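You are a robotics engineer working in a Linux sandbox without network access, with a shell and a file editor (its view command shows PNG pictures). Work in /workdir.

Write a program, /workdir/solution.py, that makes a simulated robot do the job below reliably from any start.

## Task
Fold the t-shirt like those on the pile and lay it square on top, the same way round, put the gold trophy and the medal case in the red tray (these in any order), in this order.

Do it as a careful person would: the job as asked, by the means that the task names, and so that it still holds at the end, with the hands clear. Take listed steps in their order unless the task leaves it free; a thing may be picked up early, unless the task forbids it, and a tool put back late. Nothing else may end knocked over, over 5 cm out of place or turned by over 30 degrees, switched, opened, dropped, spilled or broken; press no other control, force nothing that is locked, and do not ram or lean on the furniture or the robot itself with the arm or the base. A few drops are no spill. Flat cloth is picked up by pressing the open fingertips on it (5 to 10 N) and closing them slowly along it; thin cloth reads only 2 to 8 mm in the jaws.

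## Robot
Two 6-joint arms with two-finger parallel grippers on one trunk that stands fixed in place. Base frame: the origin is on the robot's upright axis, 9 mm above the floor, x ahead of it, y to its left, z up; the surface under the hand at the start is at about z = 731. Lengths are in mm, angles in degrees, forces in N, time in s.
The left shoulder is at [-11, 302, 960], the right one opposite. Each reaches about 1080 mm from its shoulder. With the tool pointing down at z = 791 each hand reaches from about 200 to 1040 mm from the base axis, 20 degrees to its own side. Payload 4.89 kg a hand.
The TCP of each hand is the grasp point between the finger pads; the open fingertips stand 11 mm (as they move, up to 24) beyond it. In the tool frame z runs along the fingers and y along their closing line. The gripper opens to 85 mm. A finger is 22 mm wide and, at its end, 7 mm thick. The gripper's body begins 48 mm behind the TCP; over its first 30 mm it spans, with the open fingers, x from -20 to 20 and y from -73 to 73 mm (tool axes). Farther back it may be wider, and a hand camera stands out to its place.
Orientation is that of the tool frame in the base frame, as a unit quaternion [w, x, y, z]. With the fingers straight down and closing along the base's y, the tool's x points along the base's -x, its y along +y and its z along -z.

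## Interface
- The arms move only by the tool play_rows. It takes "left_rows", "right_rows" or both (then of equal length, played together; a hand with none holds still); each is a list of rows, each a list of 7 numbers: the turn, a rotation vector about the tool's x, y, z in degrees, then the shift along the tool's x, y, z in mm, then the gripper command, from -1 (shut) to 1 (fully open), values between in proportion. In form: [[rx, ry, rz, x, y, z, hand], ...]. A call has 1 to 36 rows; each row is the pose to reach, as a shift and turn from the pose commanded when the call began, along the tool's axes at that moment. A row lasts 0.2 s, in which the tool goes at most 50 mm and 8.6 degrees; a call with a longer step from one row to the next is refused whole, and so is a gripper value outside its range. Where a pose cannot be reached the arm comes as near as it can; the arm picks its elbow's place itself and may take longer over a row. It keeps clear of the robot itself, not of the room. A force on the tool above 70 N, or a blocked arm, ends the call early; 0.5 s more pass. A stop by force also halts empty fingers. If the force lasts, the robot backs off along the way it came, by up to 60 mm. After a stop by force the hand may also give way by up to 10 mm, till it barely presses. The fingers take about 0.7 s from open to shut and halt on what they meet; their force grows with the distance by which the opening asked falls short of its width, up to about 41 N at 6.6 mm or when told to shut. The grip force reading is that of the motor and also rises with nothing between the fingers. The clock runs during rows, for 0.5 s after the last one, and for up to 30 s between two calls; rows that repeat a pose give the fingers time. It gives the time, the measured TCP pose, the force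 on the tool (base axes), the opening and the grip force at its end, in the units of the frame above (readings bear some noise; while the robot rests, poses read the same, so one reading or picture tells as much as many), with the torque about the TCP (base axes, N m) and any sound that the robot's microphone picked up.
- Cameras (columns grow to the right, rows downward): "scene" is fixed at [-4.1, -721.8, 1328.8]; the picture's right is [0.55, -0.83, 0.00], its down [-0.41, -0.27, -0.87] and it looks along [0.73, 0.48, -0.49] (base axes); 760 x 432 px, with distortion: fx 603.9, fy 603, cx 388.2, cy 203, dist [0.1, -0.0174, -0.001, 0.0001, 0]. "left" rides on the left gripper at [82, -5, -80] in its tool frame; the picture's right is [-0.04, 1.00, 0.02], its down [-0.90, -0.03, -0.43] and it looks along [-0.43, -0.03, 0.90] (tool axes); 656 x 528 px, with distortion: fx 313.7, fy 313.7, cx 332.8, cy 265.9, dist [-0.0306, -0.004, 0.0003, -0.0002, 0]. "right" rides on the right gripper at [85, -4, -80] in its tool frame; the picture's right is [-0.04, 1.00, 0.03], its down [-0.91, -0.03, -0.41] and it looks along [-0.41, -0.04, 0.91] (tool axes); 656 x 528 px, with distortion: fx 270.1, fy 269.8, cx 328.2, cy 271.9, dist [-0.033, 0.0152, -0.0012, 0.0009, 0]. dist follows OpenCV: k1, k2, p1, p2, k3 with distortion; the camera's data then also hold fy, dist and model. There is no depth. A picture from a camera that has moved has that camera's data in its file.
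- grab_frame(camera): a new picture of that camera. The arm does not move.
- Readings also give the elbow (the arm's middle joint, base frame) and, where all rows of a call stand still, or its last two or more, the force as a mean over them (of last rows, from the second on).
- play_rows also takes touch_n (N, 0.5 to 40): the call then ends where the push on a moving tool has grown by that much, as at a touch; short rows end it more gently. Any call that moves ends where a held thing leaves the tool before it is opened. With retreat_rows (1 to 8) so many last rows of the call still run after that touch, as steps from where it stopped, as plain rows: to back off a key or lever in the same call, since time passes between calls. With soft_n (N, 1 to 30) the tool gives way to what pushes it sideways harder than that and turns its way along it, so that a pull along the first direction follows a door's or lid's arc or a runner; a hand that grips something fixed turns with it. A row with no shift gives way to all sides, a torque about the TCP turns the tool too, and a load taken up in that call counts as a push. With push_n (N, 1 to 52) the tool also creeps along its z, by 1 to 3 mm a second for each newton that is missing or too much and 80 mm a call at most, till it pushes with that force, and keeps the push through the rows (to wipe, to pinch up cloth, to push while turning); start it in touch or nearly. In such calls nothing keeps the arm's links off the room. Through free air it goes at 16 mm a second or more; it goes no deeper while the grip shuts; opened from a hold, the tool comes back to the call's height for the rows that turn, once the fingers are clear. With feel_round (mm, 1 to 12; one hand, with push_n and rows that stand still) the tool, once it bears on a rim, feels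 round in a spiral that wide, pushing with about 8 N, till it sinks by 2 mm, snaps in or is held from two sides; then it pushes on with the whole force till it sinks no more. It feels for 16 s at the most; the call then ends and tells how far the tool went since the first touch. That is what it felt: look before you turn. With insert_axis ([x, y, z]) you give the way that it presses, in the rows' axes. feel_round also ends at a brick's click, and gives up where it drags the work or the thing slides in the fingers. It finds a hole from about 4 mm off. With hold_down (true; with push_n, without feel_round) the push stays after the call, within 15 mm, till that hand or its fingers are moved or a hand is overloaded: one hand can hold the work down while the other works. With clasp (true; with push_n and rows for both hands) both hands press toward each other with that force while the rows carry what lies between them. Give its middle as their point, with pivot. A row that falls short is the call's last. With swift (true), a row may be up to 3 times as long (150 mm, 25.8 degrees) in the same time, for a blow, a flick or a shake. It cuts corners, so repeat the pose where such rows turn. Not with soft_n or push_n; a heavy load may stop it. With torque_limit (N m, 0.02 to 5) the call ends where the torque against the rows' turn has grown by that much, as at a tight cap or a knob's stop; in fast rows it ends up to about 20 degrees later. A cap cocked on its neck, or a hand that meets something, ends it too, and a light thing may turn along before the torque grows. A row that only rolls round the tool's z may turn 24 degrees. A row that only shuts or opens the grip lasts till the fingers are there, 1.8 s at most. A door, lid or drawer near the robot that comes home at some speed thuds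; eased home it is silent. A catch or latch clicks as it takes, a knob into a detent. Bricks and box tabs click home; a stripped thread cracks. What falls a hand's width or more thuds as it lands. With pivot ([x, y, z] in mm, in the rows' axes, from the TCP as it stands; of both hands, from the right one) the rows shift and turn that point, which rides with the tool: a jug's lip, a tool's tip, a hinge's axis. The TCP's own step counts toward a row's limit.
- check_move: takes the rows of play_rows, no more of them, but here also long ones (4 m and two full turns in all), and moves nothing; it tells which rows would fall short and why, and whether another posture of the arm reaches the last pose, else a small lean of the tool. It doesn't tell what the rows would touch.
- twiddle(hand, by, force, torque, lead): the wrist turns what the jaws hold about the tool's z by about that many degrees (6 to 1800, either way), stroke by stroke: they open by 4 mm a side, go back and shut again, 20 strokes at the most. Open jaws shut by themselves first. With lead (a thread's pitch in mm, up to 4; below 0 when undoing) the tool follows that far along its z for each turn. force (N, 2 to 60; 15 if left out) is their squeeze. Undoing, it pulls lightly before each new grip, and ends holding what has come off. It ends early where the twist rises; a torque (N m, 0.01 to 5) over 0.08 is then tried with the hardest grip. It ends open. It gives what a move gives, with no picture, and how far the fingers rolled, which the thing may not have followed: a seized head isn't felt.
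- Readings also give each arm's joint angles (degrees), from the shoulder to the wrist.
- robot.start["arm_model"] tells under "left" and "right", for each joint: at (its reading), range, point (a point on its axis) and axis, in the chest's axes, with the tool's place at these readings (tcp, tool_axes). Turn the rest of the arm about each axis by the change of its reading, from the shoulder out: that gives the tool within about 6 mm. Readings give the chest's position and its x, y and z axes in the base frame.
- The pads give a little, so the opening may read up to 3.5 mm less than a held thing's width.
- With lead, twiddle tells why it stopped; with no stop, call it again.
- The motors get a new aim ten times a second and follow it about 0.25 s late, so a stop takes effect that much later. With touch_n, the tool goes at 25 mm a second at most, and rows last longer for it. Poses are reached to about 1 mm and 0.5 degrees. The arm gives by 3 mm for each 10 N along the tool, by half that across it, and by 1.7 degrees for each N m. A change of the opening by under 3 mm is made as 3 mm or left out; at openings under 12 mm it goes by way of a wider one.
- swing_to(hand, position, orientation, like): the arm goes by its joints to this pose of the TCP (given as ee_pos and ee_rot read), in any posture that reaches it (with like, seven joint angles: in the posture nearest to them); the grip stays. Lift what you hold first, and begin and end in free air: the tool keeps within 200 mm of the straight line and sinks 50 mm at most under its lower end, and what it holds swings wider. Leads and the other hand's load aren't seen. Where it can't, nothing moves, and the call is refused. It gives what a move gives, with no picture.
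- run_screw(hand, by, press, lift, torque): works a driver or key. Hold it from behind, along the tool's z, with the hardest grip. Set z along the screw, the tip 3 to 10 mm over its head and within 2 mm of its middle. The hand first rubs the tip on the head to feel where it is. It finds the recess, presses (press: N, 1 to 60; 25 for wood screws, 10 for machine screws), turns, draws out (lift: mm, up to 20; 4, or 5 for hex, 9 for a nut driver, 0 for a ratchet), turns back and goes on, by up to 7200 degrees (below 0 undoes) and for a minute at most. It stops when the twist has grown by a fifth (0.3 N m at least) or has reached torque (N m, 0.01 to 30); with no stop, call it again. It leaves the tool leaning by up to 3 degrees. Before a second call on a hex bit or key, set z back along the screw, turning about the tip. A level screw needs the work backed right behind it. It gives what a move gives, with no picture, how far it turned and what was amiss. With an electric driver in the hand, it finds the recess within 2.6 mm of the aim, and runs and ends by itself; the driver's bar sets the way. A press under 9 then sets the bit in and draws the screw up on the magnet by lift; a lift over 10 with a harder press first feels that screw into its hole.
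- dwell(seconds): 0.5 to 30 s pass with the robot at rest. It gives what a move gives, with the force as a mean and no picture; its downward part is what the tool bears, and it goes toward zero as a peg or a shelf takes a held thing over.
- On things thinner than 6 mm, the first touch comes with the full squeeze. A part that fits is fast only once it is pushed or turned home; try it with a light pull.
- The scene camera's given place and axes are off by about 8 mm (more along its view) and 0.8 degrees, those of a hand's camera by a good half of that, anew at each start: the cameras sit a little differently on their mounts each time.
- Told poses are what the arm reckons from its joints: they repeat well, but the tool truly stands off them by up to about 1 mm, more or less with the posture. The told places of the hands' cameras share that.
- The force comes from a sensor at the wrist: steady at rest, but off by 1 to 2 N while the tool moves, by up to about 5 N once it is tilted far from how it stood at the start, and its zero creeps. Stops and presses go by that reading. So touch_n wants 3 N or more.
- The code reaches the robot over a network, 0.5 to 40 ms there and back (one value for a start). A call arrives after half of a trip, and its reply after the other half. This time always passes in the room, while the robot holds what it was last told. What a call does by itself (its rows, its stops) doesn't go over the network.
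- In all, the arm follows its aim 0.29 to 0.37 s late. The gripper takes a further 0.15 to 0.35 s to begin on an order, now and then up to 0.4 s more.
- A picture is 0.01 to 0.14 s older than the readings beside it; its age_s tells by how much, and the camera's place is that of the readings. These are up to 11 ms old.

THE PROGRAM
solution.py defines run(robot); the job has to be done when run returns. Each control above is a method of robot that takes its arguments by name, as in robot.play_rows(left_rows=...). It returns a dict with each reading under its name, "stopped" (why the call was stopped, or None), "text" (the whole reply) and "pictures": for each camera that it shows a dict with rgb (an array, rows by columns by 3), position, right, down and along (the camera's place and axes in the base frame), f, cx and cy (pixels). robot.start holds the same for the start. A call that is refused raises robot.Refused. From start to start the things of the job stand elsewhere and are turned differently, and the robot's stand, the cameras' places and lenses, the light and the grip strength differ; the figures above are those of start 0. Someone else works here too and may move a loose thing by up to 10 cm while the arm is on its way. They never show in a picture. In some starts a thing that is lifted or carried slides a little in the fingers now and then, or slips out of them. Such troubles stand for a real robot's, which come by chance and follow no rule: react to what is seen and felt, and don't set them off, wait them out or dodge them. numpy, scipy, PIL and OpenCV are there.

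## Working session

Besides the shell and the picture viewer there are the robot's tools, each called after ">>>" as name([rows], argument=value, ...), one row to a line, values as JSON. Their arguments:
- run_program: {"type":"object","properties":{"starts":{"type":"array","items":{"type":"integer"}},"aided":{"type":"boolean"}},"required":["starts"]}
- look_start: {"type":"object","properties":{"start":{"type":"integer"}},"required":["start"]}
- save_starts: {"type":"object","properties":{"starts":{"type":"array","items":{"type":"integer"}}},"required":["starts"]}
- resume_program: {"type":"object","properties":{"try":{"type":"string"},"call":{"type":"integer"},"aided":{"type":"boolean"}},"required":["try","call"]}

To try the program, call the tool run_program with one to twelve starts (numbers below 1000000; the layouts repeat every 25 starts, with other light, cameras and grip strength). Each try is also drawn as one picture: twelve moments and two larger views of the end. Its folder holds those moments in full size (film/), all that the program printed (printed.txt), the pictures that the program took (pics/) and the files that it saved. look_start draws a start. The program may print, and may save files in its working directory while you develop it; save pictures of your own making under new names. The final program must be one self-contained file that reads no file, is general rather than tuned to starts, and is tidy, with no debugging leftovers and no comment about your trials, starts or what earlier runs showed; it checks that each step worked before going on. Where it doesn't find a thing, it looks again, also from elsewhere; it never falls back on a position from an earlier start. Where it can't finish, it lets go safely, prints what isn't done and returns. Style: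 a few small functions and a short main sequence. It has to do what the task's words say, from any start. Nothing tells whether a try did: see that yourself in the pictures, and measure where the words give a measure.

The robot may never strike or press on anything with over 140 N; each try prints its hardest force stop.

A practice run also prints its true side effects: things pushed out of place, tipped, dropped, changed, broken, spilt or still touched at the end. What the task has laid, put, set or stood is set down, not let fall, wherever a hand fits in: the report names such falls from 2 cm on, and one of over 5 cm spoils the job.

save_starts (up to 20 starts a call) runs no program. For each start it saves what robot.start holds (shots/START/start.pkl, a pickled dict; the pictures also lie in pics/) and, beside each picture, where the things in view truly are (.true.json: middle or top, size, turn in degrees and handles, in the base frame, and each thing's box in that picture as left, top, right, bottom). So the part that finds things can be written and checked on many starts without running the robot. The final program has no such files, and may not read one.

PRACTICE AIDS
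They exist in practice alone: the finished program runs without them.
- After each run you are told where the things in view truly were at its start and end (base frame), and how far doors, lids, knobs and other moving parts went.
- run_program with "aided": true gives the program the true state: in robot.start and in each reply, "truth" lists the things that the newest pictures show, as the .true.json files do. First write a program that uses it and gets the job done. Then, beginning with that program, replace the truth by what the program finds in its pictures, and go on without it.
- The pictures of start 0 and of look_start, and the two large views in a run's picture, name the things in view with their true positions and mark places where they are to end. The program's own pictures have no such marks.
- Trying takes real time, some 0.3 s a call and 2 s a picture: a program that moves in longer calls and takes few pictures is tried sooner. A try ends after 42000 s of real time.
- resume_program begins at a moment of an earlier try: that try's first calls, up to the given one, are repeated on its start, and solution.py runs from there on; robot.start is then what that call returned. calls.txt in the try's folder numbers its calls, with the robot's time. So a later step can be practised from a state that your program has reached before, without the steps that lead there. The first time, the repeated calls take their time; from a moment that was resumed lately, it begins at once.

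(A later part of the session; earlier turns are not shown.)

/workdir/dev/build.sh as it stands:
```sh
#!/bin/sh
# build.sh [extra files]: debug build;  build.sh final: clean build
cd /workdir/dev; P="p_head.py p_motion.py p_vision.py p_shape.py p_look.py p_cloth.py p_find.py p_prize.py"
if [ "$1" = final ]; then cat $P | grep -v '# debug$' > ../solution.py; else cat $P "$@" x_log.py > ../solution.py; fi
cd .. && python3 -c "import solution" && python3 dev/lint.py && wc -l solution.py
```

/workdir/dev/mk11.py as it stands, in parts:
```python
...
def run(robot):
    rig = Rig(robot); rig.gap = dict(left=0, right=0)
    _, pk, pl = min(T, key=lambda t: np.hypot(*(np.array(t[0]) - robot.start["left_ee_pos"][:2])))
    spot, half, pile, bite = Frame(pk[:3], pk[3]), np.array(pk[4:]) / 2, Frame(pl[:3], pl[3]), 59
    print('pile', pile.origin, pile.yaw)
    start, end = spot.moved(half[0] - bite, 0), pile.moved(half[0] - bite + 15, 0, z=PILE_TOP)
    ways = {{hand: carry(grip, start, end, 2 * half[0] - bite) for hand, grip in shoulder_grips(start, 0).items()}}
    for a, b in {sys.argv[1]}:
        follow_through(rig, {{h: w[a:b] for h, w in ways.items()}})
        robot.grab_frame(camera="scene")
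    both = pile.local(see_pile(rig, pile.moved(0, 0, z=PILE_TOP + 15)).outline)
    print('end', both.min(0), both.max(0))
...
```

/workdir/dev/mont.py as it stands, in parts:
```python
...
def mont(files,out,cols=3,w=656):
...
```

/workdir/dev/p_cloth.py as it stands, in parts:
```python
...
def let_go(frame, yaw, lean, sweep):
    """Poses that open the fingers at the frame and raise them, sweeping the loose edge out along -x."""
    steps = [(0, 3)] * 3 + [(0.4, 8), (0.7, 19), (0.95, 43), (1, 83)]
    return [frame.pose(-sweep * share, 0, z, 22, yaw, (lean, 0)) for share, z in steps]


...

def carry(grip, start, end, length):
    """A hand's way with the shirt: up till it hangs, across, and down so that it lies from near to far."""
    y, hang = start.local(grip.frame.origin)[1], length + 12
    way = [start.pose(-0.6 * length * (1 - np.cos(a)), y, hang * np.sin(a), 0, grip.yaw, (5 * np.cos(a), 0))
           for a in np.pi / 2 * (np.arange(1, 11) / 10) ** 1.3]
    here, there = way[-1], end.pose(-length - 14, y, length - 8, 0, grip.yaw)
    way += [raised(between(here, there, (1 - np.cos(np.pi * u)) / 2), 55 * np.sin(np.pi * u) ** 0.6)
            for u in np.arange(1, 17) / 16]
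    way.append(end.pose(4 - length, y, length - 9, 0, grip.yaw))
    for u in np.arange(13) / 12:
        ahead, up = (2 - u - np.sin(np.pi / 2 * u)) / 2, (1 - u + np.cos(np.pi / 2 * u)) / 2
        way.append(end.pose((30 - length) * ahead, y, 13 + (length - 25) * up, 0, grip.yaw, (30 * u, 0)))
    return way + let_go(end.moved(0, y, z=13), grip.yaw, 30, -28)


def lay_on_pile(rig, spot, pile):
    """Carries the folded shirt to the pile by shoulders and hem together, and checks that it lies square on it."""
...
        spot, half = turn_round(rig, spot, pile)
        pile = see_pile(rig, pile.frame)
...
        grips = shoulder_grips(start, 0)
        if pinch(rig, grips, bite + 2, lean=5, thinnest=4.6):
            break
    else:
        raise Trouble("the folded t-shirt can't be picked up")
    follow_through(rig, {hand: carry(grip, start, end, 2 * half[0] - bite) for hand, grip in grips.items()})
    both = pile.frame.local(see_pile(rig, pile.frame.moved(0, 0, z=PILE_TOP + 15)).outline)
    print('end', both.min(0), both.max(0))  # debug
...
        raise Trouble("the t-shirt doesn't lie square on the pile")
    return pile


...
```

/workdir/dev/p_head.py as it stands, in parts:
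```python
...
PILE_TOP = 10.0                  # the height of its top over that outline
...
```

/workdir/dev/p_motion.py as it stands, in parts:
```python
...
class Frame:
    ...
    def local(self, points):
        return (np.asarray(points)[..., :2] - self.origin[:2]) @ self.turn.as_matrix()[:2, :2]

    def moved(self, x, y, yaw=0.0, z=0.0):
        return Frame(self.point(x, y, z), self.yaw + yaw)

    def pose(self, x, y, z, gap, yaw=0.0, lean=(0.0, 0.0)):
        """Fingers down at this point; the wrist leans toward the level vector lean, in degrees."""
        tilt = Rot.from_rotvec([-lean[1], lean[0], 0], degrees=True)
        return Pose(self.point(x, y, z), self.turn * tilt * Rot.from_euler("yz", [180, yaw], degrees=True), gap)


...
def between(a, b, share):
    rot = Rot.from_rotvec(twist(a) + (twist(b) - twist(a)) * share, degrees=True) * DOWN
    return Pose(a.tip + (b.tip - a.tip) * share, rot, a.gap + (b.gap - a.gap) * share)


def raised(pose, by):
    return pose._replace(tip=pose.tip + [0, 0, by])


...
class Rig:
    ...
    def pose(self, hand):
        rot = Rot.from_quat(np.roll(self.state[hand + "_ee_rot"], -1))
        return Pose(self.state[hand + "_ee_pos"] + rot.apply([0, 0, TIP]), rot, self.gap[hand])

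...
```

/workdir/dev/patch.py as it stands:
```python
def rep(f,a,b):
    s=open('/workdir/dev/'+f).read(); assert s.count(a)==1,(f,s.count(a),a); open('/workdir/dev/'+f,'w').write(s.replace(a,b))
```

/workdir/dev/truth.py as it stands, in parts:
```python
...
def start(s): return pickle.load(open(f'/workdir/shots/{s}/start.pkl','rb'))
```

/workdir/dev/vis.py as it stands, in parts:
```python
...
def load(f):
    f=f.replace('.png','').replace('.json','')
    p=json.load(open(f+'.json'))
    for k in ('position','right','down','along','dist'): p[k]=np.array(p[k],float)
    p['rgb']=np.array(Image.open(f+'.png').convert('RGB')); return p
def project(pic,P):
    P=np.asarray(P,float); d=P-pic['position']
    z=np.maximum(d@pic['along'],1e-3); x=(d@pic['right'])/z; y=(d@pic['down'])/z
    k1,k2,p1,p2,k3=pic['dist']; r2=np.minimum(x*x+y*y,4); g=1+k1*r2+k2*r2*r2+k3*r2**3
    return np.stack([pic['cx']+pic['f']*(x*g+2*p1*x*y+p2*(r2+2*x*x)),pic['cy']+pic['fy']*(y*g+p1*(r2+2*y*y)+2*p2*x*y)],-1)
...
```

```bash
cd /workdir/dev && cat > side.py <<'E'
import sys,re; from vis import *
out=[]
for r in sys.argv[1:]:
    d='/workdir/runs/'+r; l=open(d+'/log.txt').readline(); v=[float(x) for x in re.findall(r'-?\d+\.?\d*',l)]
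    n=open(d+'/log.txt').read().count('grab_frame scene')
    for f in sorted(glob.glob(d+'/pics/*scene.png'))[-n:]:
        p=load(f); c=np.array(v[:3])+[10,0,35]; u,w=project(p,c); h=165*p['f']/((c-p['position'])@p['along'])
        M=np.array([[h/170,0,u-h],[0,h/170,w-h*0.7]]); im=cv2.warpAffine(p['rgb'],M,(340,240),flags=cv2.INTER_CUBIC|cv2.WARP_INVERSE_MAP)
        out.append((r,(255*np.clip(im/200,0,1)**0.8).astype(np.uint8)))
mont(out,'/workdir/v/m.jpg',n,340)
E
python3 side.py 021_start57 022_start62; grep -hv grab ../runs/02[12]*/log.txt | cut -c1-110
```

```text
pile [ 369.6 -380.8  785.6] -11.168597241492472
#1 t=145.8/108 l[ 424.2 -318.4  879.8] F0.9 o8.4 r[ 395.7 -459.2  884.3] F0.7 o8.4
#3 t=147.3/134 l[ 454.4 -321.8  830.5] F2.0 o8.4 r[ 427.5 -465.7  829.4] F1.9 o8.4
#5 t=148.6/149 l[ 453.9 -321.5  833. ] F1.6 o22.4 r[ 427.2 -465.6  832.5] F0.8 o22.4
#7 t=149.7/159 l[ 473.2 -325.5  849.3] F0.6 o22.4 r[ 447.3 -469.6  848.2] F0.3 o22.4
#9 t=150.8/168 l[ 481.6 -324.7  913.6] F1.2 o22.4 r[ 455.4 -470.8  912.4] F0.4 o22.4
#11 t=155.1/174 l[ 521.3  400.2 1029.6] F0.1 o85.2 r[ 394.4 -385.6 1074.6] F1.4 o85.2
pile [ 377.6 -377.2  810.6] -13.338486947669468 [226.2 174.9]
end [-105.4  -84.6] [122.   97.2]
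pile [ 527.  -229.3  776.1] 3.137142107815173
#1 t=149.0/98 l[ 562.  -154.7  868.7] F1.2 o10.1 r[ 572.  -298.5  871.1] F-0.2 o8.7
#3 t=150.5/119 l[ 596.1 -153.1  820.5] F3.7 o9.5 r[ 604.1 -297.6  820. ] F1.0 o8.7
#5 t=151.8/134 l[ 596.1 -153.   822.2] F1.2 o22.1 r[ 604.1 -297.1  823.1] F-0.3 o22.1
#7 t=152.9/145 l[ 614.7 -152.2  838.3] F1.5 o22.1 r[ 622.8 -295.8  838. ] F-0.2 o22.1
#9 t=154.1/155 l[ 623.5 -152.   904.1] F1.9 o22.1 r[ 632.1 -295.7  903.7] F0.6 o22.1
#11 t=158.0/159 l[ 521.8  401.  1027. ] F0.3 o85.1 r[ 552.8 -227.3 1064.7] F0.6 o85.1
pile [ 531.5 -222.9  801.1] 2.4587247196523756 [236.8 196.1]
end [-113.5  -93.2] [122.7 106.6]
```

View /workdir/v/m.jpg

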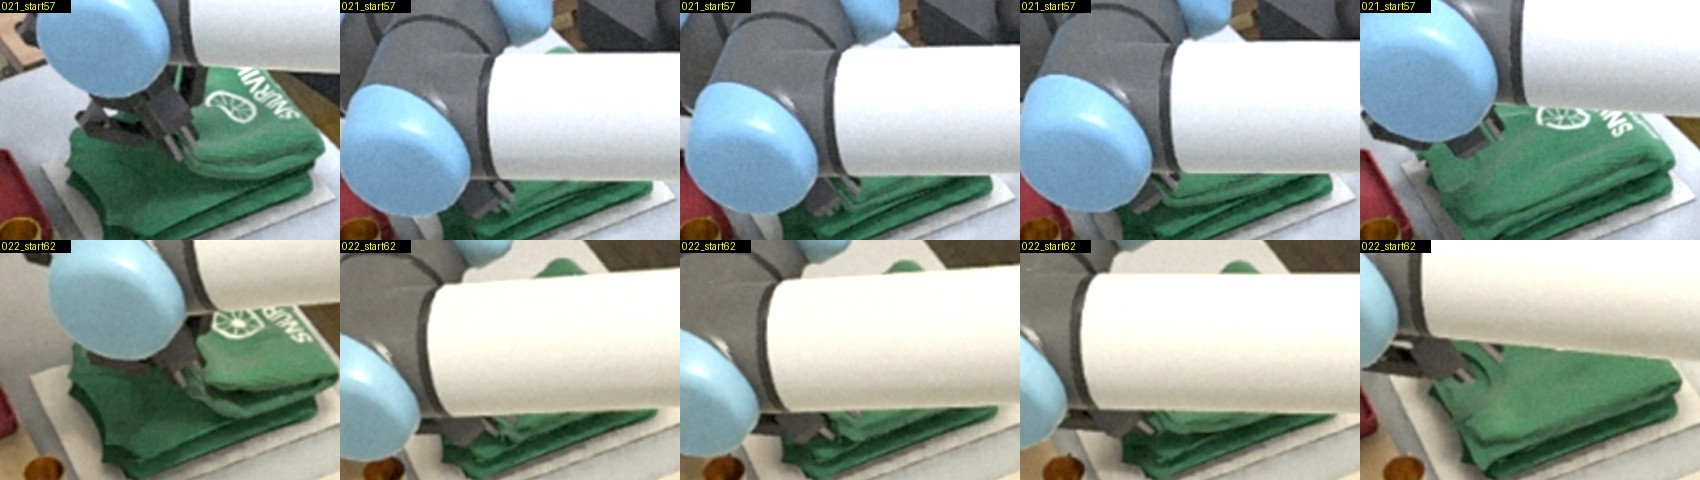

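```bash
cd /workdir/dev && python3 - <<'E'
from patch import rep
s=open('p_cloth.py').read()
a=s.index('def carry('); b=s.index('def lay_on_pile')
s=s[:a]+'''def carry(grip, start, edge, length):
    """A hand's way with the shirt: up till this length hangs, across, and down so that it lies from the edge on."""
    y = start.local(grip.frame.origin)[1]
    way = [start.pose(-0.6 * length * (1 - np.cos(a)), y, (length + 12) * np.sin(a), 0, grip.yaw, (5 * np.cos(a), 0))
           for a in np.pi / 2 * (np.arange(1, 11) / 10) ** 1.3]
    here, there = way[-1], edge.pose(0, y, length - 8, 0, grip.yaw)
    way += [raised(between(here, there, (1 - np.cos(np.pi * u)) / 2), 55 * np.sin(np.pi * u) ** 0.6)
            for u in np.arange(1, 17) / 16]
    way.append(edge.pose(19, y, length - 9, 0, grip.yaw))
    end = edge.moved(length + 10, y, z=13)
    for u in np.arange(13) / 12:
        back, up = (2 - u - np.sin(np.pi / 2 * u)) / 2, (1 - u + np.cos(np.pi / 2 * u)) / 2
        way.append(end.pose((35 - length) * back, 0, (length - 25) * up, 0, grip.yaw, (30 * u, 0)))
    return way + let_go(end, grip.yaw, 30, -32)


'''+s[b:]
open('p_cloth.py','w').write(s)
rep('p_cloth.py','start, end = spot.moved(half[0] - bite, 0), pile.frame.moved(half[0] - bite + 15, 0, z=PILE_TOP)','start, edge = spot.moved(half[0] - bite, 0), pile.frame.moved(-pile.half[0], 0, z=PILE_TOP)')
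rep('p_cloth.py','carry(grip, start, end, 2','carry(grip, start, edge, 2')
rep('mk11.py','pile.moved(half[0] - bite + 15, 0, z=PILE_TOP)','pile.moved(-pl[4] / 2, 0, z=PILE_TOP)')
E
python3 mk11.py "((0,99),)" >/dev/null && ./build.sh e11.py
```

```text
unused set()
long lines [790, 814, 816, 817, 818]
822 solution.py
```

>>> resume_program(try="020_start57", call=64)

```text
start 57: the program ran to its end; ended at 153 s after 5 calls; force stops 0; side effects: none; picture: runs/023_start57/film.png
truly, at the start (base frame, mm): green t-shirt middle [557.0, 41.0, 757.0], its own corners (two of the hem, then the upper outer ends) [[311.0, -81.0, 759.0], [353.0, 240.0, 757.0], [709.0, 273.0, 757.0], [632.0, -226.0, 757.0]], the middle of its top edge [757.0, 10.0, 756.0], 100% lying open; gold trophy middle [572.0, -356.0, 790.0], turned -141.0 degrees; prize tray top [566.0, -469.0, 759.0], turned 77.0 degrees; medal case middle [608.0, -265.0, 766.0], turned -102.0 degrees; red tray middle [566.0, -469.0, 766.0], turned 77.0 degrees; cream folding board middle [551.0, 42.0, 752.0], turned -99.0 degrees; small prize board middle [580.0, -404.0, 752.0], turned -103.0 degrees; orange duster middle [735.0, -533.0, 773.0], its own corners [[751.0, -520.0, 756.0], [797.0, -605.0, 759.0], [794.0, -515.0, 807.0], [669.0, -408.0, 797.0]], 30% lying open; folded green t-shirt middle [371.0, -382.0, 785.0], turned -101.0 degrees; blue dish middle [760.0, -545.0, 765.0], turned -100.0 degrees; folded green t-shirt middle [381.0, -383.0, 764.0], turned -104.0 degrees; white shirt board middle [377.0, -379.0, 751.0], turned -102.0 degrees
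truly, at the end (base frame, mm): green t-shirt middle [373.0, -379.0, 809.0], its own corners (two of the hem, then the upper outer ends) [[493.0, -367.0, 805.0], [474.0, -435.0, 815.0], [334.0, -437.0, 805.0], [346.0, -357.0, 801.0]], the middle of its top edge [472.0, -403.0, 803.0], 25% lying open; gold trophy middle [572.0, -356.0, 790.0], turned -141.0 degrees; prize tray top [566.0, -469.0, 759.0], turned 77.0 degrees; medal case middle [608.0, -265.0, 766.0], turned -102.0 degrees; folded green t-shirt middle [371.0, -382.0, 785.0], turned -101.0 degrees; folded green t-shirt middle [381.0, -383.0, 764.0], turned -104.0 degrees; white shirt board middle [377.0, -379.0, 751.0], turned -102.0 degrees; red tray middle [566.0, -469.0, 766.0], turned 77.0 degrees; small prize board middle [580.0, -404.0, 752.0], turned -103.0 degrees
```

>>> resume_program(try="020_start62", call=64)

```text
start 62: the program ran to its end; ended at 156 s after 5 calls; force stops 0; side effects: none; picture: runs/024_start62/film.png
truly, at the start (base frame, mm): green t-shirt middle [645.0, 217.0, 747.0], its own corners (two of the hem, then the upper outer ends) [[422.0, 39.0, 747.0], [404.0, 371.0, 747.0], [746.0, 475.0, 748.0], [773.0, -29.0, 748.0]], the middle of its top edge [847.0, 228.0, 747.0], 100% lying open; gold trophy middle [700.0, -132.0, 777.0], turned 64.0 degrees; prize tray top [759.0, -309.0, 749.0], turned 93.0 degrees; medal case middle [777.0, -135.0, 755.0], turned 1.0 degrees; folded green t-shirt middle [528.0, -230.0, 776.0], turned -87.0 degrees; cream folding board middle [638.0, 217.0, 742.0], turned -87.0 degrees; folded green t-shirt middle [538.0, -227.0, 755.0], turned -90.0 degrees; white shirt board middle [533.0, -225.0, 742.0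], turned -88.0 degrees; red tray middle [759.0, -309.0, 757.0], turned 93.0 degrees; small prize board middle [755.0, -244.0, 742.0], turned -87.0 degrees
truly, at the end (base frame, mm): green t-shirt middle [526.0, -226.0, 799.0], its own corners (two of the hem, then the upper outer ends) [[635.0, -179.0, 796.0], [638.0, -259.0, 804.0], [499.0, -263.0, 791.0], [488.0, -201.0, 793.0]], the middle of its top edge [629.0, -222.0, 793.0], 28% lying open; gold trophy middle [700.0, -132.0, 777.0], turned 64.0 degrees; prize tray top [759.0, -309.0, 749.0], turned 93.0 degrees; medal case middle [777.0, -135.0, 755.0], turned 1.0 degrees; folded green t-shirt middle [528.0, -230.0, 776.0], turned -87.0 degrees; folded green t-shirt middle [538.0, -227.0, 755.0], turned -90.0 degrees; white shirt board middle [533.0, -225.0, 742.0], turned -88.0 degrees; cream folding board middle [638.0, 217.0, 742.0], turned -87.0 degrees; small prize board middle [755.0, -244.0, 742.0], turned -87.0 degrees; red tray middle [759.0, -309.0, 757.0], turned 93.0 degrees
```

>>> resume_program(try="020_start72", call=62)

```text
start 72: the program ran to its end; ended at 152 s after 5 calls; force stops 0; side effects: none; picture: runs/025_start72/film.png
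truly, at the start (base frame, mm): green t-shirt middle [636.0, 221.0, 749.0], its own corners (two of the hem, then the upper outer ends) [[417.0, 38.0, 749.0], [393.0, 370.0, 749.0], [733.0, 481.0, 750.0], [768.0, -23.0, 750.0]], the middle of its top edge [838.0, 235.0, 749.0], 100% lying open; gold trophy middle [761.0, -175.0, 781.0], turned 0.0 degrees; prize tray top [765.0, -293.0, 751.0], turned 92.0 degrees; medal case middle [715.0, -117.0, 757.0], turned 98.0 degrees; cream folding board middle [630.0, 220.0, 744.0], turned -86.0 degrees; folded green t-shirt middle [527.0, -249.0, 779.0], turned -87.0 degrees; folded green t-shirt middle [537.0, -248.0, 758.0], turned -89.0 degrees; white shirt board middle [532.0, -244.0, 744.0], turned -88.0 degrees; red tray middle [765.0, -293.0, 758.0], turned 92.0 degrees; small prize board middle [751.0, -234.0, 744.0], turned -83.0 degrees
truly, at the end (base frame, mm): green t-shirt middle [505.0, -249.0, 802.0], its own corners (two of the hem, then the upper outer ends) [[609.0, -201.0, 803.0], [621.0, -281.0, 797.0], [480.0, -306.0, 798.0], [474.0, -246.0, 794.0]], the middle of its top edge [609.0, -241.0, 797.0], 27% lying open; gold trophy middle [761.0, -175.0, 781.0], turned 0.0 degrees; prize tray top [765.0, -293.0, 751.0], turned 92.0 degrees; medal case middle [715.0, -117.0, 757.0], turned 98.0 degrees; folded green t-shirt middle [528.0, -249.0, 779.0], turned -87.0 degrees; folded green t-shirt middle [537.0, -248.0, 758.0], turned -89.0 degrees; white shirt board middle [532.0, -244.0, 744.0], turned -88.0 degrees; cream folding board middle [630.0, 220.0, 744.0], turned -86.0 degrees; small prize board middle [751.0, -234.0, 744.0], turned -83.0 degrees; red tray middle [765.0, -293.0, 758.0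], turned 92.0 degrees
```

>>> resume_program(try="020_start58", call=64)

```text
start 58: the program ran to its end; ended at 159 s after 5 calls; force stops 0; side effects: none; picture: runs/026_start58/film.png
truly, at the start (base frame, mm): green t-shirt middle [638.0, 226.0, 747.0], its own corners (two of the hem, then the upper outer ends) [[443.0, 18.0, 747.0], [378.0, 345.0, 747.0], [702.0, 496.0, 748.0], [799.0, 1.0, 748.0]], the middle of its top edge [837.0, 266.0, 747.0], 100% lying open; gold trophy middle [804.0, -98.0, 782.0], turned 142.0 degrees; prize tray top [837.0, -282.0, 749.0], turned 99.0 degrees; medal case middle [850.0, -83.0, 756.0], turned -160.0 degrees; folded green t-shirt middle [586.0, -218.0, 776.0], turned -83.0 degrees; folded green t-shirt middle [595.0, -215.0, 755.0], turned -86.0 degrees; white shirt board middle [590.0, -212.0, 742.0], turned -85.0 degrees; cream folding board middle [632.0, 225.0, 742.0], turned -79.0 degrees; small prize board middle [817.0, -205.0, 742.0], turned -81.0 degrees; red tray middle [837.0, -282.0, 756.0], turned 99.0 degrees; orange duster middle [990.0, -247.0, 763.0], its own corners [[1001.0, -228.0, 746.0], [1072.0, -295.0, 749.0], [1033.0, -203.0, 783.0], [881.0, -154.0, 764.0]], 32% lying open
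truly, at the end (base frame, mm): green t-shirt middle [569.0, -216.0, 798.0], its own corners (two of the hem, then the upper outer ends) [[671.0, -163.0, 795.0], [675.0, -245.0, 796.0], [557.0, -248.0, 791.0], [556.0, -192.0, 791.0]], the middle of its top edge [680.0, -205.0, 789.0], 28% lying open; gold trophy middle [804.0, -98.0, 782.0], turned 142.0 degrees; prize tray top [837.0, -282.0, 749.0], turned 99.0 degrees; medal case middle [850.0, -83.0, 756.0], turned -160.0 degrees; folded green t-shirt middle [586.0, -218.0, 776.0], turned -83.0 degrees; folded green t-shirt middle [595.0, -215.0, 755.0], turned -86.0 degrees; white shirt board middle [590.0, -212.0, 742.0], turned -85.0 degrees; cream folding board middle [632.0, 225.0, 742.0], turned -79.0 degrees; small prize board middle [817.0, -205.0, 742.0], turned -81.0 degrees; red tray middle [837.0, -282.0, 756.0], turned 99.0 degrees
```

```bash
cd /workdir/dev && ls && cat build.sh && grep -n "def carry" -A60 p_cloth.py
```

```text
build.sh
e1.py
e10.py
e11.py
e2.py
e3.py
e4.py
e5.py
e6.py
e7.py
e8.py
e9.py
lib0.py
lint.py
logs.py
mk11.py
mont.py
o9.npy
p_cloth.py
p_find.py
p_find_old.txt
p_head.py
p_look.py
p_motion.py
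p_prize.py
p_shape.py
p_vision.py
patch.py
show.py
side.py
stages.py
t_cal.py
t_case.py
t_case2.py
t_prize.py
truth.py
vis.py
x_common.py
x_log.py
#!/bin/sh
# build.sh [extra files]: debug build;  build.sh final: clean build
cd /workdir/dev; P="p_head.py p_motion.py p_vision.py p_shape.py p_look.py p_cloth.py p_find.py p_prize.py"
if [ "$1" = final ]; then cat $P | grep -v '# debug$' > ../solution.py; else cat $P "$@" x_log.py > ../solution.py; fi
cd .. && python3 -c "import solution" && python3 dev/lint.py && wc -l solution.py
173:def carry(grip, start, edge, length):
174-    """A hand's way with the shirt: up till this length hangs, across, and down so that it lies from the edge on."""
175-    y = start.local(grip.frame.origin)[1]
176-    way = [start.pose(-0.6 * length * (1 - np.cos(a)), y, (length + 12) * np.sin(a), 0, grip.yaw, (5 * np.cos(a), 0))
177-           for a in np.pi / 2 * (np.arange(1, 11) / 10) ** 1.3]
178-    here, there = way[-1], edge.pose(0, y, length - 8, 0, grip.yaw)
179-    way += [raised(between(here, there, (1 - np.cos(np.pi * u)) / 2), 55 * np.sin(np.pi * u) ** 0.6)
180-            for u in np.arange(1, 17) / 16]
181-    way.append(edge.pose(19, y, length - 9, 0, grip.yaw))
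182-    end = edge.moved(length + 10, y, z=13)
183-    for u in np.arange(13) / 12:
184-        back, up = (2 - u - np.sin(np.pi / 2 * u)) / 2, (1 - u + np.cos(np.pi / 2 * u)) / 2
185-        way.append(end.pose((35 - length) * back, 0, (length - 25) * up, 0, grip.yaw, (30 * u, 0)))
186-    return way + let_go(end, grip.yaw, 30, -32)
187-
188-
189-def lay_on_pile(rig, spot, pile):
190-    """Carries the folded shirt to the pile by shoulders and hem together, and checks that it lies square on it."""
191-    for bite in (59, 66, 73, 80):
192-        spot, half = turn_round(rig, spot, pile)
193-        pile = see_pile(rig, pile.frame)
194-        start, edge = spot.moved(half[0] - bite, 0), pile.frame.moved(-pile.half[0], 0, z=PILE_TOP)
195-        grips = shoulder_grips(start, 0)
196-        if pinch(rig, grips, bite + 2, lean=5, thinnest=4.6):
197-            break
198-    else:
199-        raise Trouble("the folded t-shirt can't be picked up")
200-    follow_through(rig, {hand: carry(grip, start, edge, 2 * half[0] - bite) for hand, grip in grips.items()})
201-    both = pile.frame.local(see_pile(rig, pile.frame.moved(0, 0, z=PILE_TOP + 15)).outline)
202-    print('end', both.min(0), both.max(0))  # debug
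203-    if (abs(both).max(0) - pile.half).max() > 25:
204-        raise Trouble("the t-shirt doesn't lie square on the pile")
205-    return pile
206-
207-
208-def fold_shirt(rig):
209-    """Folds the shirt and lays it on the pile, whose frame it gives."""
210-    board = survey(rig)
211-    pile = see_pile(rig, board.moved(-130, -440, z=PILE_RIM))
212-    shirt, outline = spread(rig, board)
213-    for side in (-1, 1):
214-        shirt, outline = fold_side(rig, shirt, outline, side, pile.half[1] + 2)
215-    pack = fold_in_half(rig, shirt)
216-    return lay_on_pile(rig, pack, pile).frame
```

```bash
cd /workdir/dev && cat p_head.py p_motion.py p_vision.py
```

```text
"""Folds a t-shirt onto its pile, then puts a trophy and a medal case into a tray."""
from collections import namedtuple

import cv2
import numpy as np
from scipy.ndimage import gaussian_filter1d, gaussian_gradient_magnitude, map_coordinates, median_filter
from scipy.optimize import least_squares
from scipy.spatial import cKDTree
from scipy.spatial.transform import Rotation as Rot

HANDS = ("left", "right")
OPEN = 85.0                      # the widest opening of the jaws
TIP = 24.0                       # how far the shut fingertips stand beyond the TCP
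ARM = 800.0                      # the usable stretch of upper arm and forearm
ELBOW_ROOM = 290.0               # how far the wrist has to stay from its arm's upright axis
WRIST = (133.0, 100.0, 242.0)    # the wrist's three links, out to the TCP
DOWN = Rot.from_euler("y", 180, degrees=True)    # the tool's turn with the fingers straight down
TABLE = 745.0                    # the rough height of the work, till it has been felt
CRUISE = {"left": 160, "right": 120}    # how high the hands travel over it; the right arm passes under the left
CLOTH = 3.0                      # the height of the flat shirt's outline over the board
PILE_RIM = 31.0                  # the height of the pile's outline over the board
PILE_TOP = 10.0                  # the height of its top over that outline
CARRY = 36.0                     # how high a prize is lifted to clear the tray's rim
TROPHY, CASE, RIM = 68, 20, 21   # about how tall the trophy, the medal case and the tray are
CASE_WIDTH = 0.79                # the case's width as a share of its length
DISC = 0.16                      # how far the disc on its lid is off the middle, as a share of half its length

# Half the outline of a spread t-shirt, from the hem's middle to the neck; x runs toward the neck.
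HALF_SHIRT = np.array([(-227, 0), (-227, 167), (32, 169), (21, 204), (110, 259), (167, 171), (210, 69),
                       (223, 52), (211, 24), (208, 0)], float)

# ---------------------------------------------------------------- moving

class Trouble(Exception):
    """A step that could not be done."""


Pose = namedtuple("Pose", "tip rot gap")    # the shut fingertips' place, the tool's turn, the opening


class Frame:
    """A level frame: an origin in the base frame and a turn about the upright."""

    def __init__(self, origin, yaw):
        self.origin, self.yaw = np.array(origin, float), yaw
        self.turn = Rot.from_euler("z", yaw, degrees=True)

    def point(self, x, y, z=0.0):
        return self.origin + self.turn.apply([x, y, z])

    def local(self, points):
        return (np.asarray(points)[..., :2] - self.origin[:2]) @ self.turn.as_matrix()[:2, :2]

    def moved(self, x, y, yaw=0.0, z=0.0):
        return Frame(self.point(x, y, z), self.yaw + yaw)

    def pose(self, x, y, z, gap, yaw=0.0, lean=(0.0, 0.0)):
        """Fingers down at this point; the wrist leans toward the level vector lean, in degrees."""
        tilt = Rot.from_rotvec([-lean[1], lean[0], 0], degrees=True)
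        return Pose(self.point(x, y, z), self.turn * tilt * Rot.from_euler("yz", [180, yaw], degrees=True), gap)


def tcp(pose):
    return pose.tip - pose.rot.apply([0, 0, TIP])


def twist(pose):
    """The tool's turn from straight down. Going by it never winds the wrist up."""
    return (pose.rot * DOWN).as_rotvec(degrees=True)


def between(a, b, share):
    rot = Rot.from_rotvec(twist(a) + (twist(b) - twist(a)) * share, degrees=True) * DOWN
    return Pose(a.tip + (b.tip - a.tip) * share, rot, a.gap + (b.gap - a.gap) * share)


def raised(pose, by):
    return pose._replace(tip=pose.tip + [0, 0, by])


def rows_needed(a, b, step):
    way = max(np.linalg.norm(tcp(a) - tcp(b)), np.linalg.norm(a.tip - b.tip))
    return 1 + int(max(way / step, np.linalg.norm(twist(a) - twist(b)) / 8))


def turned_near(angle, wanted, period):
    """The angle plus so many periods that it comes nearest to the wanted one."""
    return angle + period * round((wanted - angle) / period)


class Rig:
    """The robot, driven by fingertip poses in the base frame."""

    def __init__(self, robot):
        self.robot, self.state = robot, robot.start
        self.gap = {hand: self.opening(hand) for hand in HANDS}
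        self.fix = {hand: np.zeros(6) for hand in HANDS}
        self.base = {hand: np.add(robot.start["arm_model"][hand]["point"][0], robot.start["chest position"])
                     for hand in HANDS}

    def opening(self, hand):
        return self.state[hand + "_opening"]

    def pose(self, hand):
        rot = Rot.from_quat(np.roll(self.state[hand + "_ee_rot"], -1))
        return Pose(self.state[hand + "_ee_pos"] + rot.apply([0, 0, TIP]), rot, self.gap[hand])

    def picture(self, hand):
        return remounted(self.robot.grab_frame(camera=hand)["pictures"][hand], self.fix[hand])

    def reaches(self, hand, pose):
        """Whether the pose puts the wrist neither too far from the arm's base nor too close to it."""
        along = pose.rot.apply([0, 0, 1])
        wrist = tcp(pose) - WRIST[2] * along - self.base[hand]
        if np.hypot(*wrist[:2]) < ELBOW_ROOM:
            return False
        offset = WRIST[0] * np.sign(self.base[hand][1])
        heading = np.arctan2(wrist[1], wrist[0]) + np.arcsin(offset / np.hypot(*wrist[:2]))
        across = np.array([-np.sin(heading), np.cos(heading), 0])
        link = np.cross(along, across)
        return np.linalg.norm(wrist + offset * across - WRIST[1] * link / np.linalg.norm(link)) < ARM

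    def in_reach(self, hand, pose, pivot=None, level=False):
        """The pose, leant about its tip or a pivot as far as reach needs; with level, the fingertips stay level."""
        pivot = pose.tip if pivot is None else pivot
        axis = np.cross([0, 0, 1], self.base[hand] - pose.tip)
        axis *= np.sign(np.linalg.norm(axis) - (ARM + ELBOW_ROOM) / 2)
        if level:
            closing = pose.rot.apply([0, 1, 0])
            axis = closing * np.sign(closing @ axis)
        for lean in range(32):
            turn = Rot.from_rotvec(axis / np.linalg.norm(axis) * lean, degrees=True)
            leant = Pose(pivot + turn.apply(pose.tip - pivot), turn * pose.rot, pose.gap)
            if self.reaches(hand, leant):
                break
        return leant

    def rows(self, hand, poses):
        now = self.pose(hand)
        back = now.rot.inv()
        return [np.r_[(back * p.rot).as_rotvec(degrees=True), back.apply(tcp(p) - tcp(now)),
                      np.clip(2 * p.gap / OPEN - 1, -1, 1)].tolist() for p in poses]

    def move(self, ways, step=46.0, **how):
        """Takes the hands through their poses together, a row or more for each. Tells whether they got through."""
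        paths = {hand: [self.pose(hand)] for hand in ways}
        for aims in zip(*ways.values()):
            legs = {hand: (paths[hand][-1], self.in_reach(hand, aim)) for hand, aim in zip(ways, aims)}
            count = max(rows_needed(a, b, step) for a, b in legs.values())
            for hand, (a, b) in legs.items():
                paths[hand] += [between(a, b, (i + 1) / count) for i in range(count)]
        for first in range(1, max(map(len, paths.values())), 36):
            parts = {hand: path[first:first + 36] for hand, path in paths.items()}
            self.state = self.robot.play_rows(**{hand + "_rows": self.rows(hand, parts[hand]) for hand in ways}, **how)
            if self.state["stopped"] or "out of reach" in self.state["text"]:
                return False
            self.gap.update({hand: part[-1].gap for hand, part in parts.items()})
        return True

    def travel(self, aims):
        """Takes the hands up over all that stands on the table, across, and down to these poses."""
        def way(hand):
            now, aim = self.pose(hand), aims[hand]
            if np.hypot(*(now.tip - aim.tip)[:2]) < 50:
                return [aim] * 3
            return [raised(pose, max(0, TABLE + CRUISE[hand] - pose.tip[2])) for pose in (now, aim)] + [aim]

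        return (self.move({hand: way(hand) for hand in aims})
                or all([self.move({hand: way(hand)}) for hand in [*aims, *aims]][len(aims):]))

    def lift(self, hands, by, step=20.0):
        return self.move({hand: [raised(self.pose(hand), by)] for hand in hands}, step)

    def press(self, hands, force):
        """Lowers the hands till they touch, the right one first, then lets them bear down with this force."""
        for hand in sorted(hands, reverse=True):
            if self.move({hand: [raised(self.pose(hand), -60)]}, step=4.5, touch_n=3):
                raise Trouble("nothing is felt under the fingers")
        self.move({hand: [self.pose(hand)] * 6 for hand in hands}, push_n=force)

# ---------------------------------------------------------------- seeing

def camera_axes(pic):
    return np.stack([pic["right"], pic["down"], pic["along"]], 1)


def remounted(pic, fix):
    """The picture with its camera shifted (mm) and turned (degrees) along the camera's own axes."""
    axes = camera_axes(pic)
    right, down, along = (axes @ Rot.from_rotvec(fix[3:], degrees=True).as_matrix()).T
    return dict(pic, position=pic["position"] + axes @ fix[:3], right=right, down=down, along=along)


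def to_pixels(pic, points):
    x, y, z = np.moveaxis((points - pic["position"]) @ camera_axes(pic), -1, 0)
    x, y = x / np.maximum(z, 1), y / np.maximum(z, 1)
    k1, k2, p1, p2, k3 = pic["dist"]
    r = np.minimum(x * x + y * y, 3.5)
    gain = 1 + r * (k1 + r * (k2 + r * k3))
    return np.stack([pic["cx"] + pic["f"] * (x * gain + 2 * p1 * x * y + p2 * (r + 2 * x * x)),
                     pic["cy"] + pic["fy"] * (y * gain + 2 * p2 * x * y + p1 * (r + 2 * y * y))], -1)


def to_rays(pic, pixels):
    lens = np.array([[pic["f"], 0, pic["cx"]], [0, pic["fy"], pic["cy"]], [0, 0, 1]])
    flat = cv2.undistortPoints(np.array(pixels, float).reshape(-1, 1, 2), lens, np.array(pic["dist"]))
    return np.c_[flat[:, 0], np.ones(len(flat))] @ camera_axes(pic).T


def to_plane(pic, pixels, z):
    rays = to_rays(pic, pixels)
    reach = (z - pic["position"][2]) / np.minimum(rays[:, 2:], -0.05)
    return (pic["position"] + rays * reach)[:, :2]


def balanced(pic):
    """The picture's colours as shares of those of its palest parts."""
    rgb = cv2.GaussianBlur(pic["rgb"].astype(np.float32), (0, 0), 0.8)
    some = rgb[::4, ::4].reshape(-1, 3)
    return rgb / (some[some.min(1) >= np.percentile(some.min(1), 75)].mean(0) + 1)


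def top_view(pic, frame, half):
    """Red, green and blue on the frame's plane, a pixel for a millimetre; columns run along x, rows along y."""
    y, x = np.mgrid[-half:half + 1, -half:half + 1]
    spots = frame.origin + np.stack([x, y, 0 * x], -1) @ frame.turn.as_matrix().T
    return cv2.split(cv2.remap(balanced(pic), np.float32(to_pixels(pic, spots)), None, cv2.INTER_LINEAR))


def cloth_mask(pic):
    """The green cloth, at twice the picture's resolution."""
    r, g, b = cv2.split(cv2.resize(balanced(pic), None, fx=2, fy=2))
    mask = (g - r > 0.17 * g + 0.02) & (g - b > 0.06 * g + 0.01)
    mask = cv2.morphologyEx(np.uint8(mask), cv2.MORPH_OPEN, np.ones((3, 3), np.uint8))
    return cv2.morphologyEx(mask, cv2.MORPH_CLOSE, cv2.getStructuringElement(cv2.MORPH_ELLIPSE, (13, 13)))


def cloth_outlines(pic):
    """The outlines of the larger green patches, in pixels."""
    found = cv2.findContours(cloth_mask(pic), cv2.RETR_EXTERNAL, cv2.CHAIN_APPROX_NONE)[0]
    return [sharpened(pic, gaussian_filter1d(c[:, 0] / 2 - 0.25, 3, axis=0, mode="wrap")[::2])
            for c in found if cv2.contourArea(c) > 6000]


def sharpened(pic, outline):
    """The outline, moved to where the picture's red rises most steeply from the cloth outward."""
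    along = np.roll(outline, -2, 0) - np.roll(outline, 2, 0)
    out = along[:, ::-1] * [-1, 1] / (np.hypot(*along.T)[:, None] + 1e-9)
    steps = np.arange(-3, 3.1, 0.5)
    spots = outline[:, None] + out[:, None] * steps[:, None]
    red = map_coordinates(pic["rgb"][..., 0].astype(float), spots.T[::-1], order=1, mode="nearest").T
    rise = np.clip(np.gradient(red, axis=1), 0, None) ** 3 + 1
    return outline + out * gaussian_filter1d(rise @ steps / rise.sum(1), 1, mode="wrap")[:, None]


def depth_in(outline, point):
    """How far the point lies inside the outline; below zero, outside."""
    return cv2.pointPolygonTest(np.float32(outline), (float(point[0]), float(point[1])), True)


def nearest_outline(pic, point):
    """The outline (pixels) of the green patch that lies at this point, or close by."""
    def depth(outline):
        return depth_in(to_plane(pic, outline, point[2]), point)
    return max((outline for outline in cloth_outlines(pic) if depth(outline) > -150), key=depth, default=None)


def off_line(points, line):
    """The signed distances of points from a closed line that is given as dense points."""
    index = cKDTree(line).query(points)[1]
    along = line[(index + 2) % len(line)] - line[index - 2]
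    gap = points - line[index]
    return (gap[:, 0] * along[:, 1] - gap[:, 1] * along[:, 0]) / (np.hypot(*along.T) + 1e-9)


def calibrate(views, z):
    """The cameras' mounting errors that make all views of an outline at the height z agree."""
    def misfit(v, slack):
        fixes = dict(zip(HANDS, v.reshape(2, 6)))
        lines = [to_plane(remounted(pic, fixes[hand]), outline, z) for hand, pic, outline in views]
        gaps = np.concatenate([off_line(line[keep][::4], lines[0]) for line, keep in zip(lines[1:], clear[1:])])
        return np.r_[0.5 * gaps / np.sqrt(1 + (gaps / slack) ** 2), v / ([3, 3, 6, 0.3, 0.3, 0.3] * 2)]

    clear = [in_clear_view(pic, outline) for _, pic, outline in views]
    v = np.zeros(12)
    for slack in (10, 3, 1.2):
        v = least_squares(misfit, v, args=(slack,), x_scale="jac", max_nfev=15).x
    return dict(zip(HANDS, v.reshape(2, 6)))


def in_clear_view(pic, pixels):
    """Which pixels lie neither at the picture's rim nor at something black, such as a finger."""
    black = cv2.blur(pic["rgb"].max(2), (3, 3)) < 0.4 * np.percentile(pic["rgb"], 85)
    black = cv2.erode(np.uint8(black & (cloth_mask(pic)[::2, ::2] == 0)), np.ones((3, 3), np.uint8))
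    black[[0, -1]] = black[:, [0, -1]] = 1
    column, row = np.clip(pixels, 0, np.array(black.shape[::-1]) - 1).astype(int).T
    return cv2.dilate(black, np.ones((11, 11), np.uint8))[row, column] == 0
```

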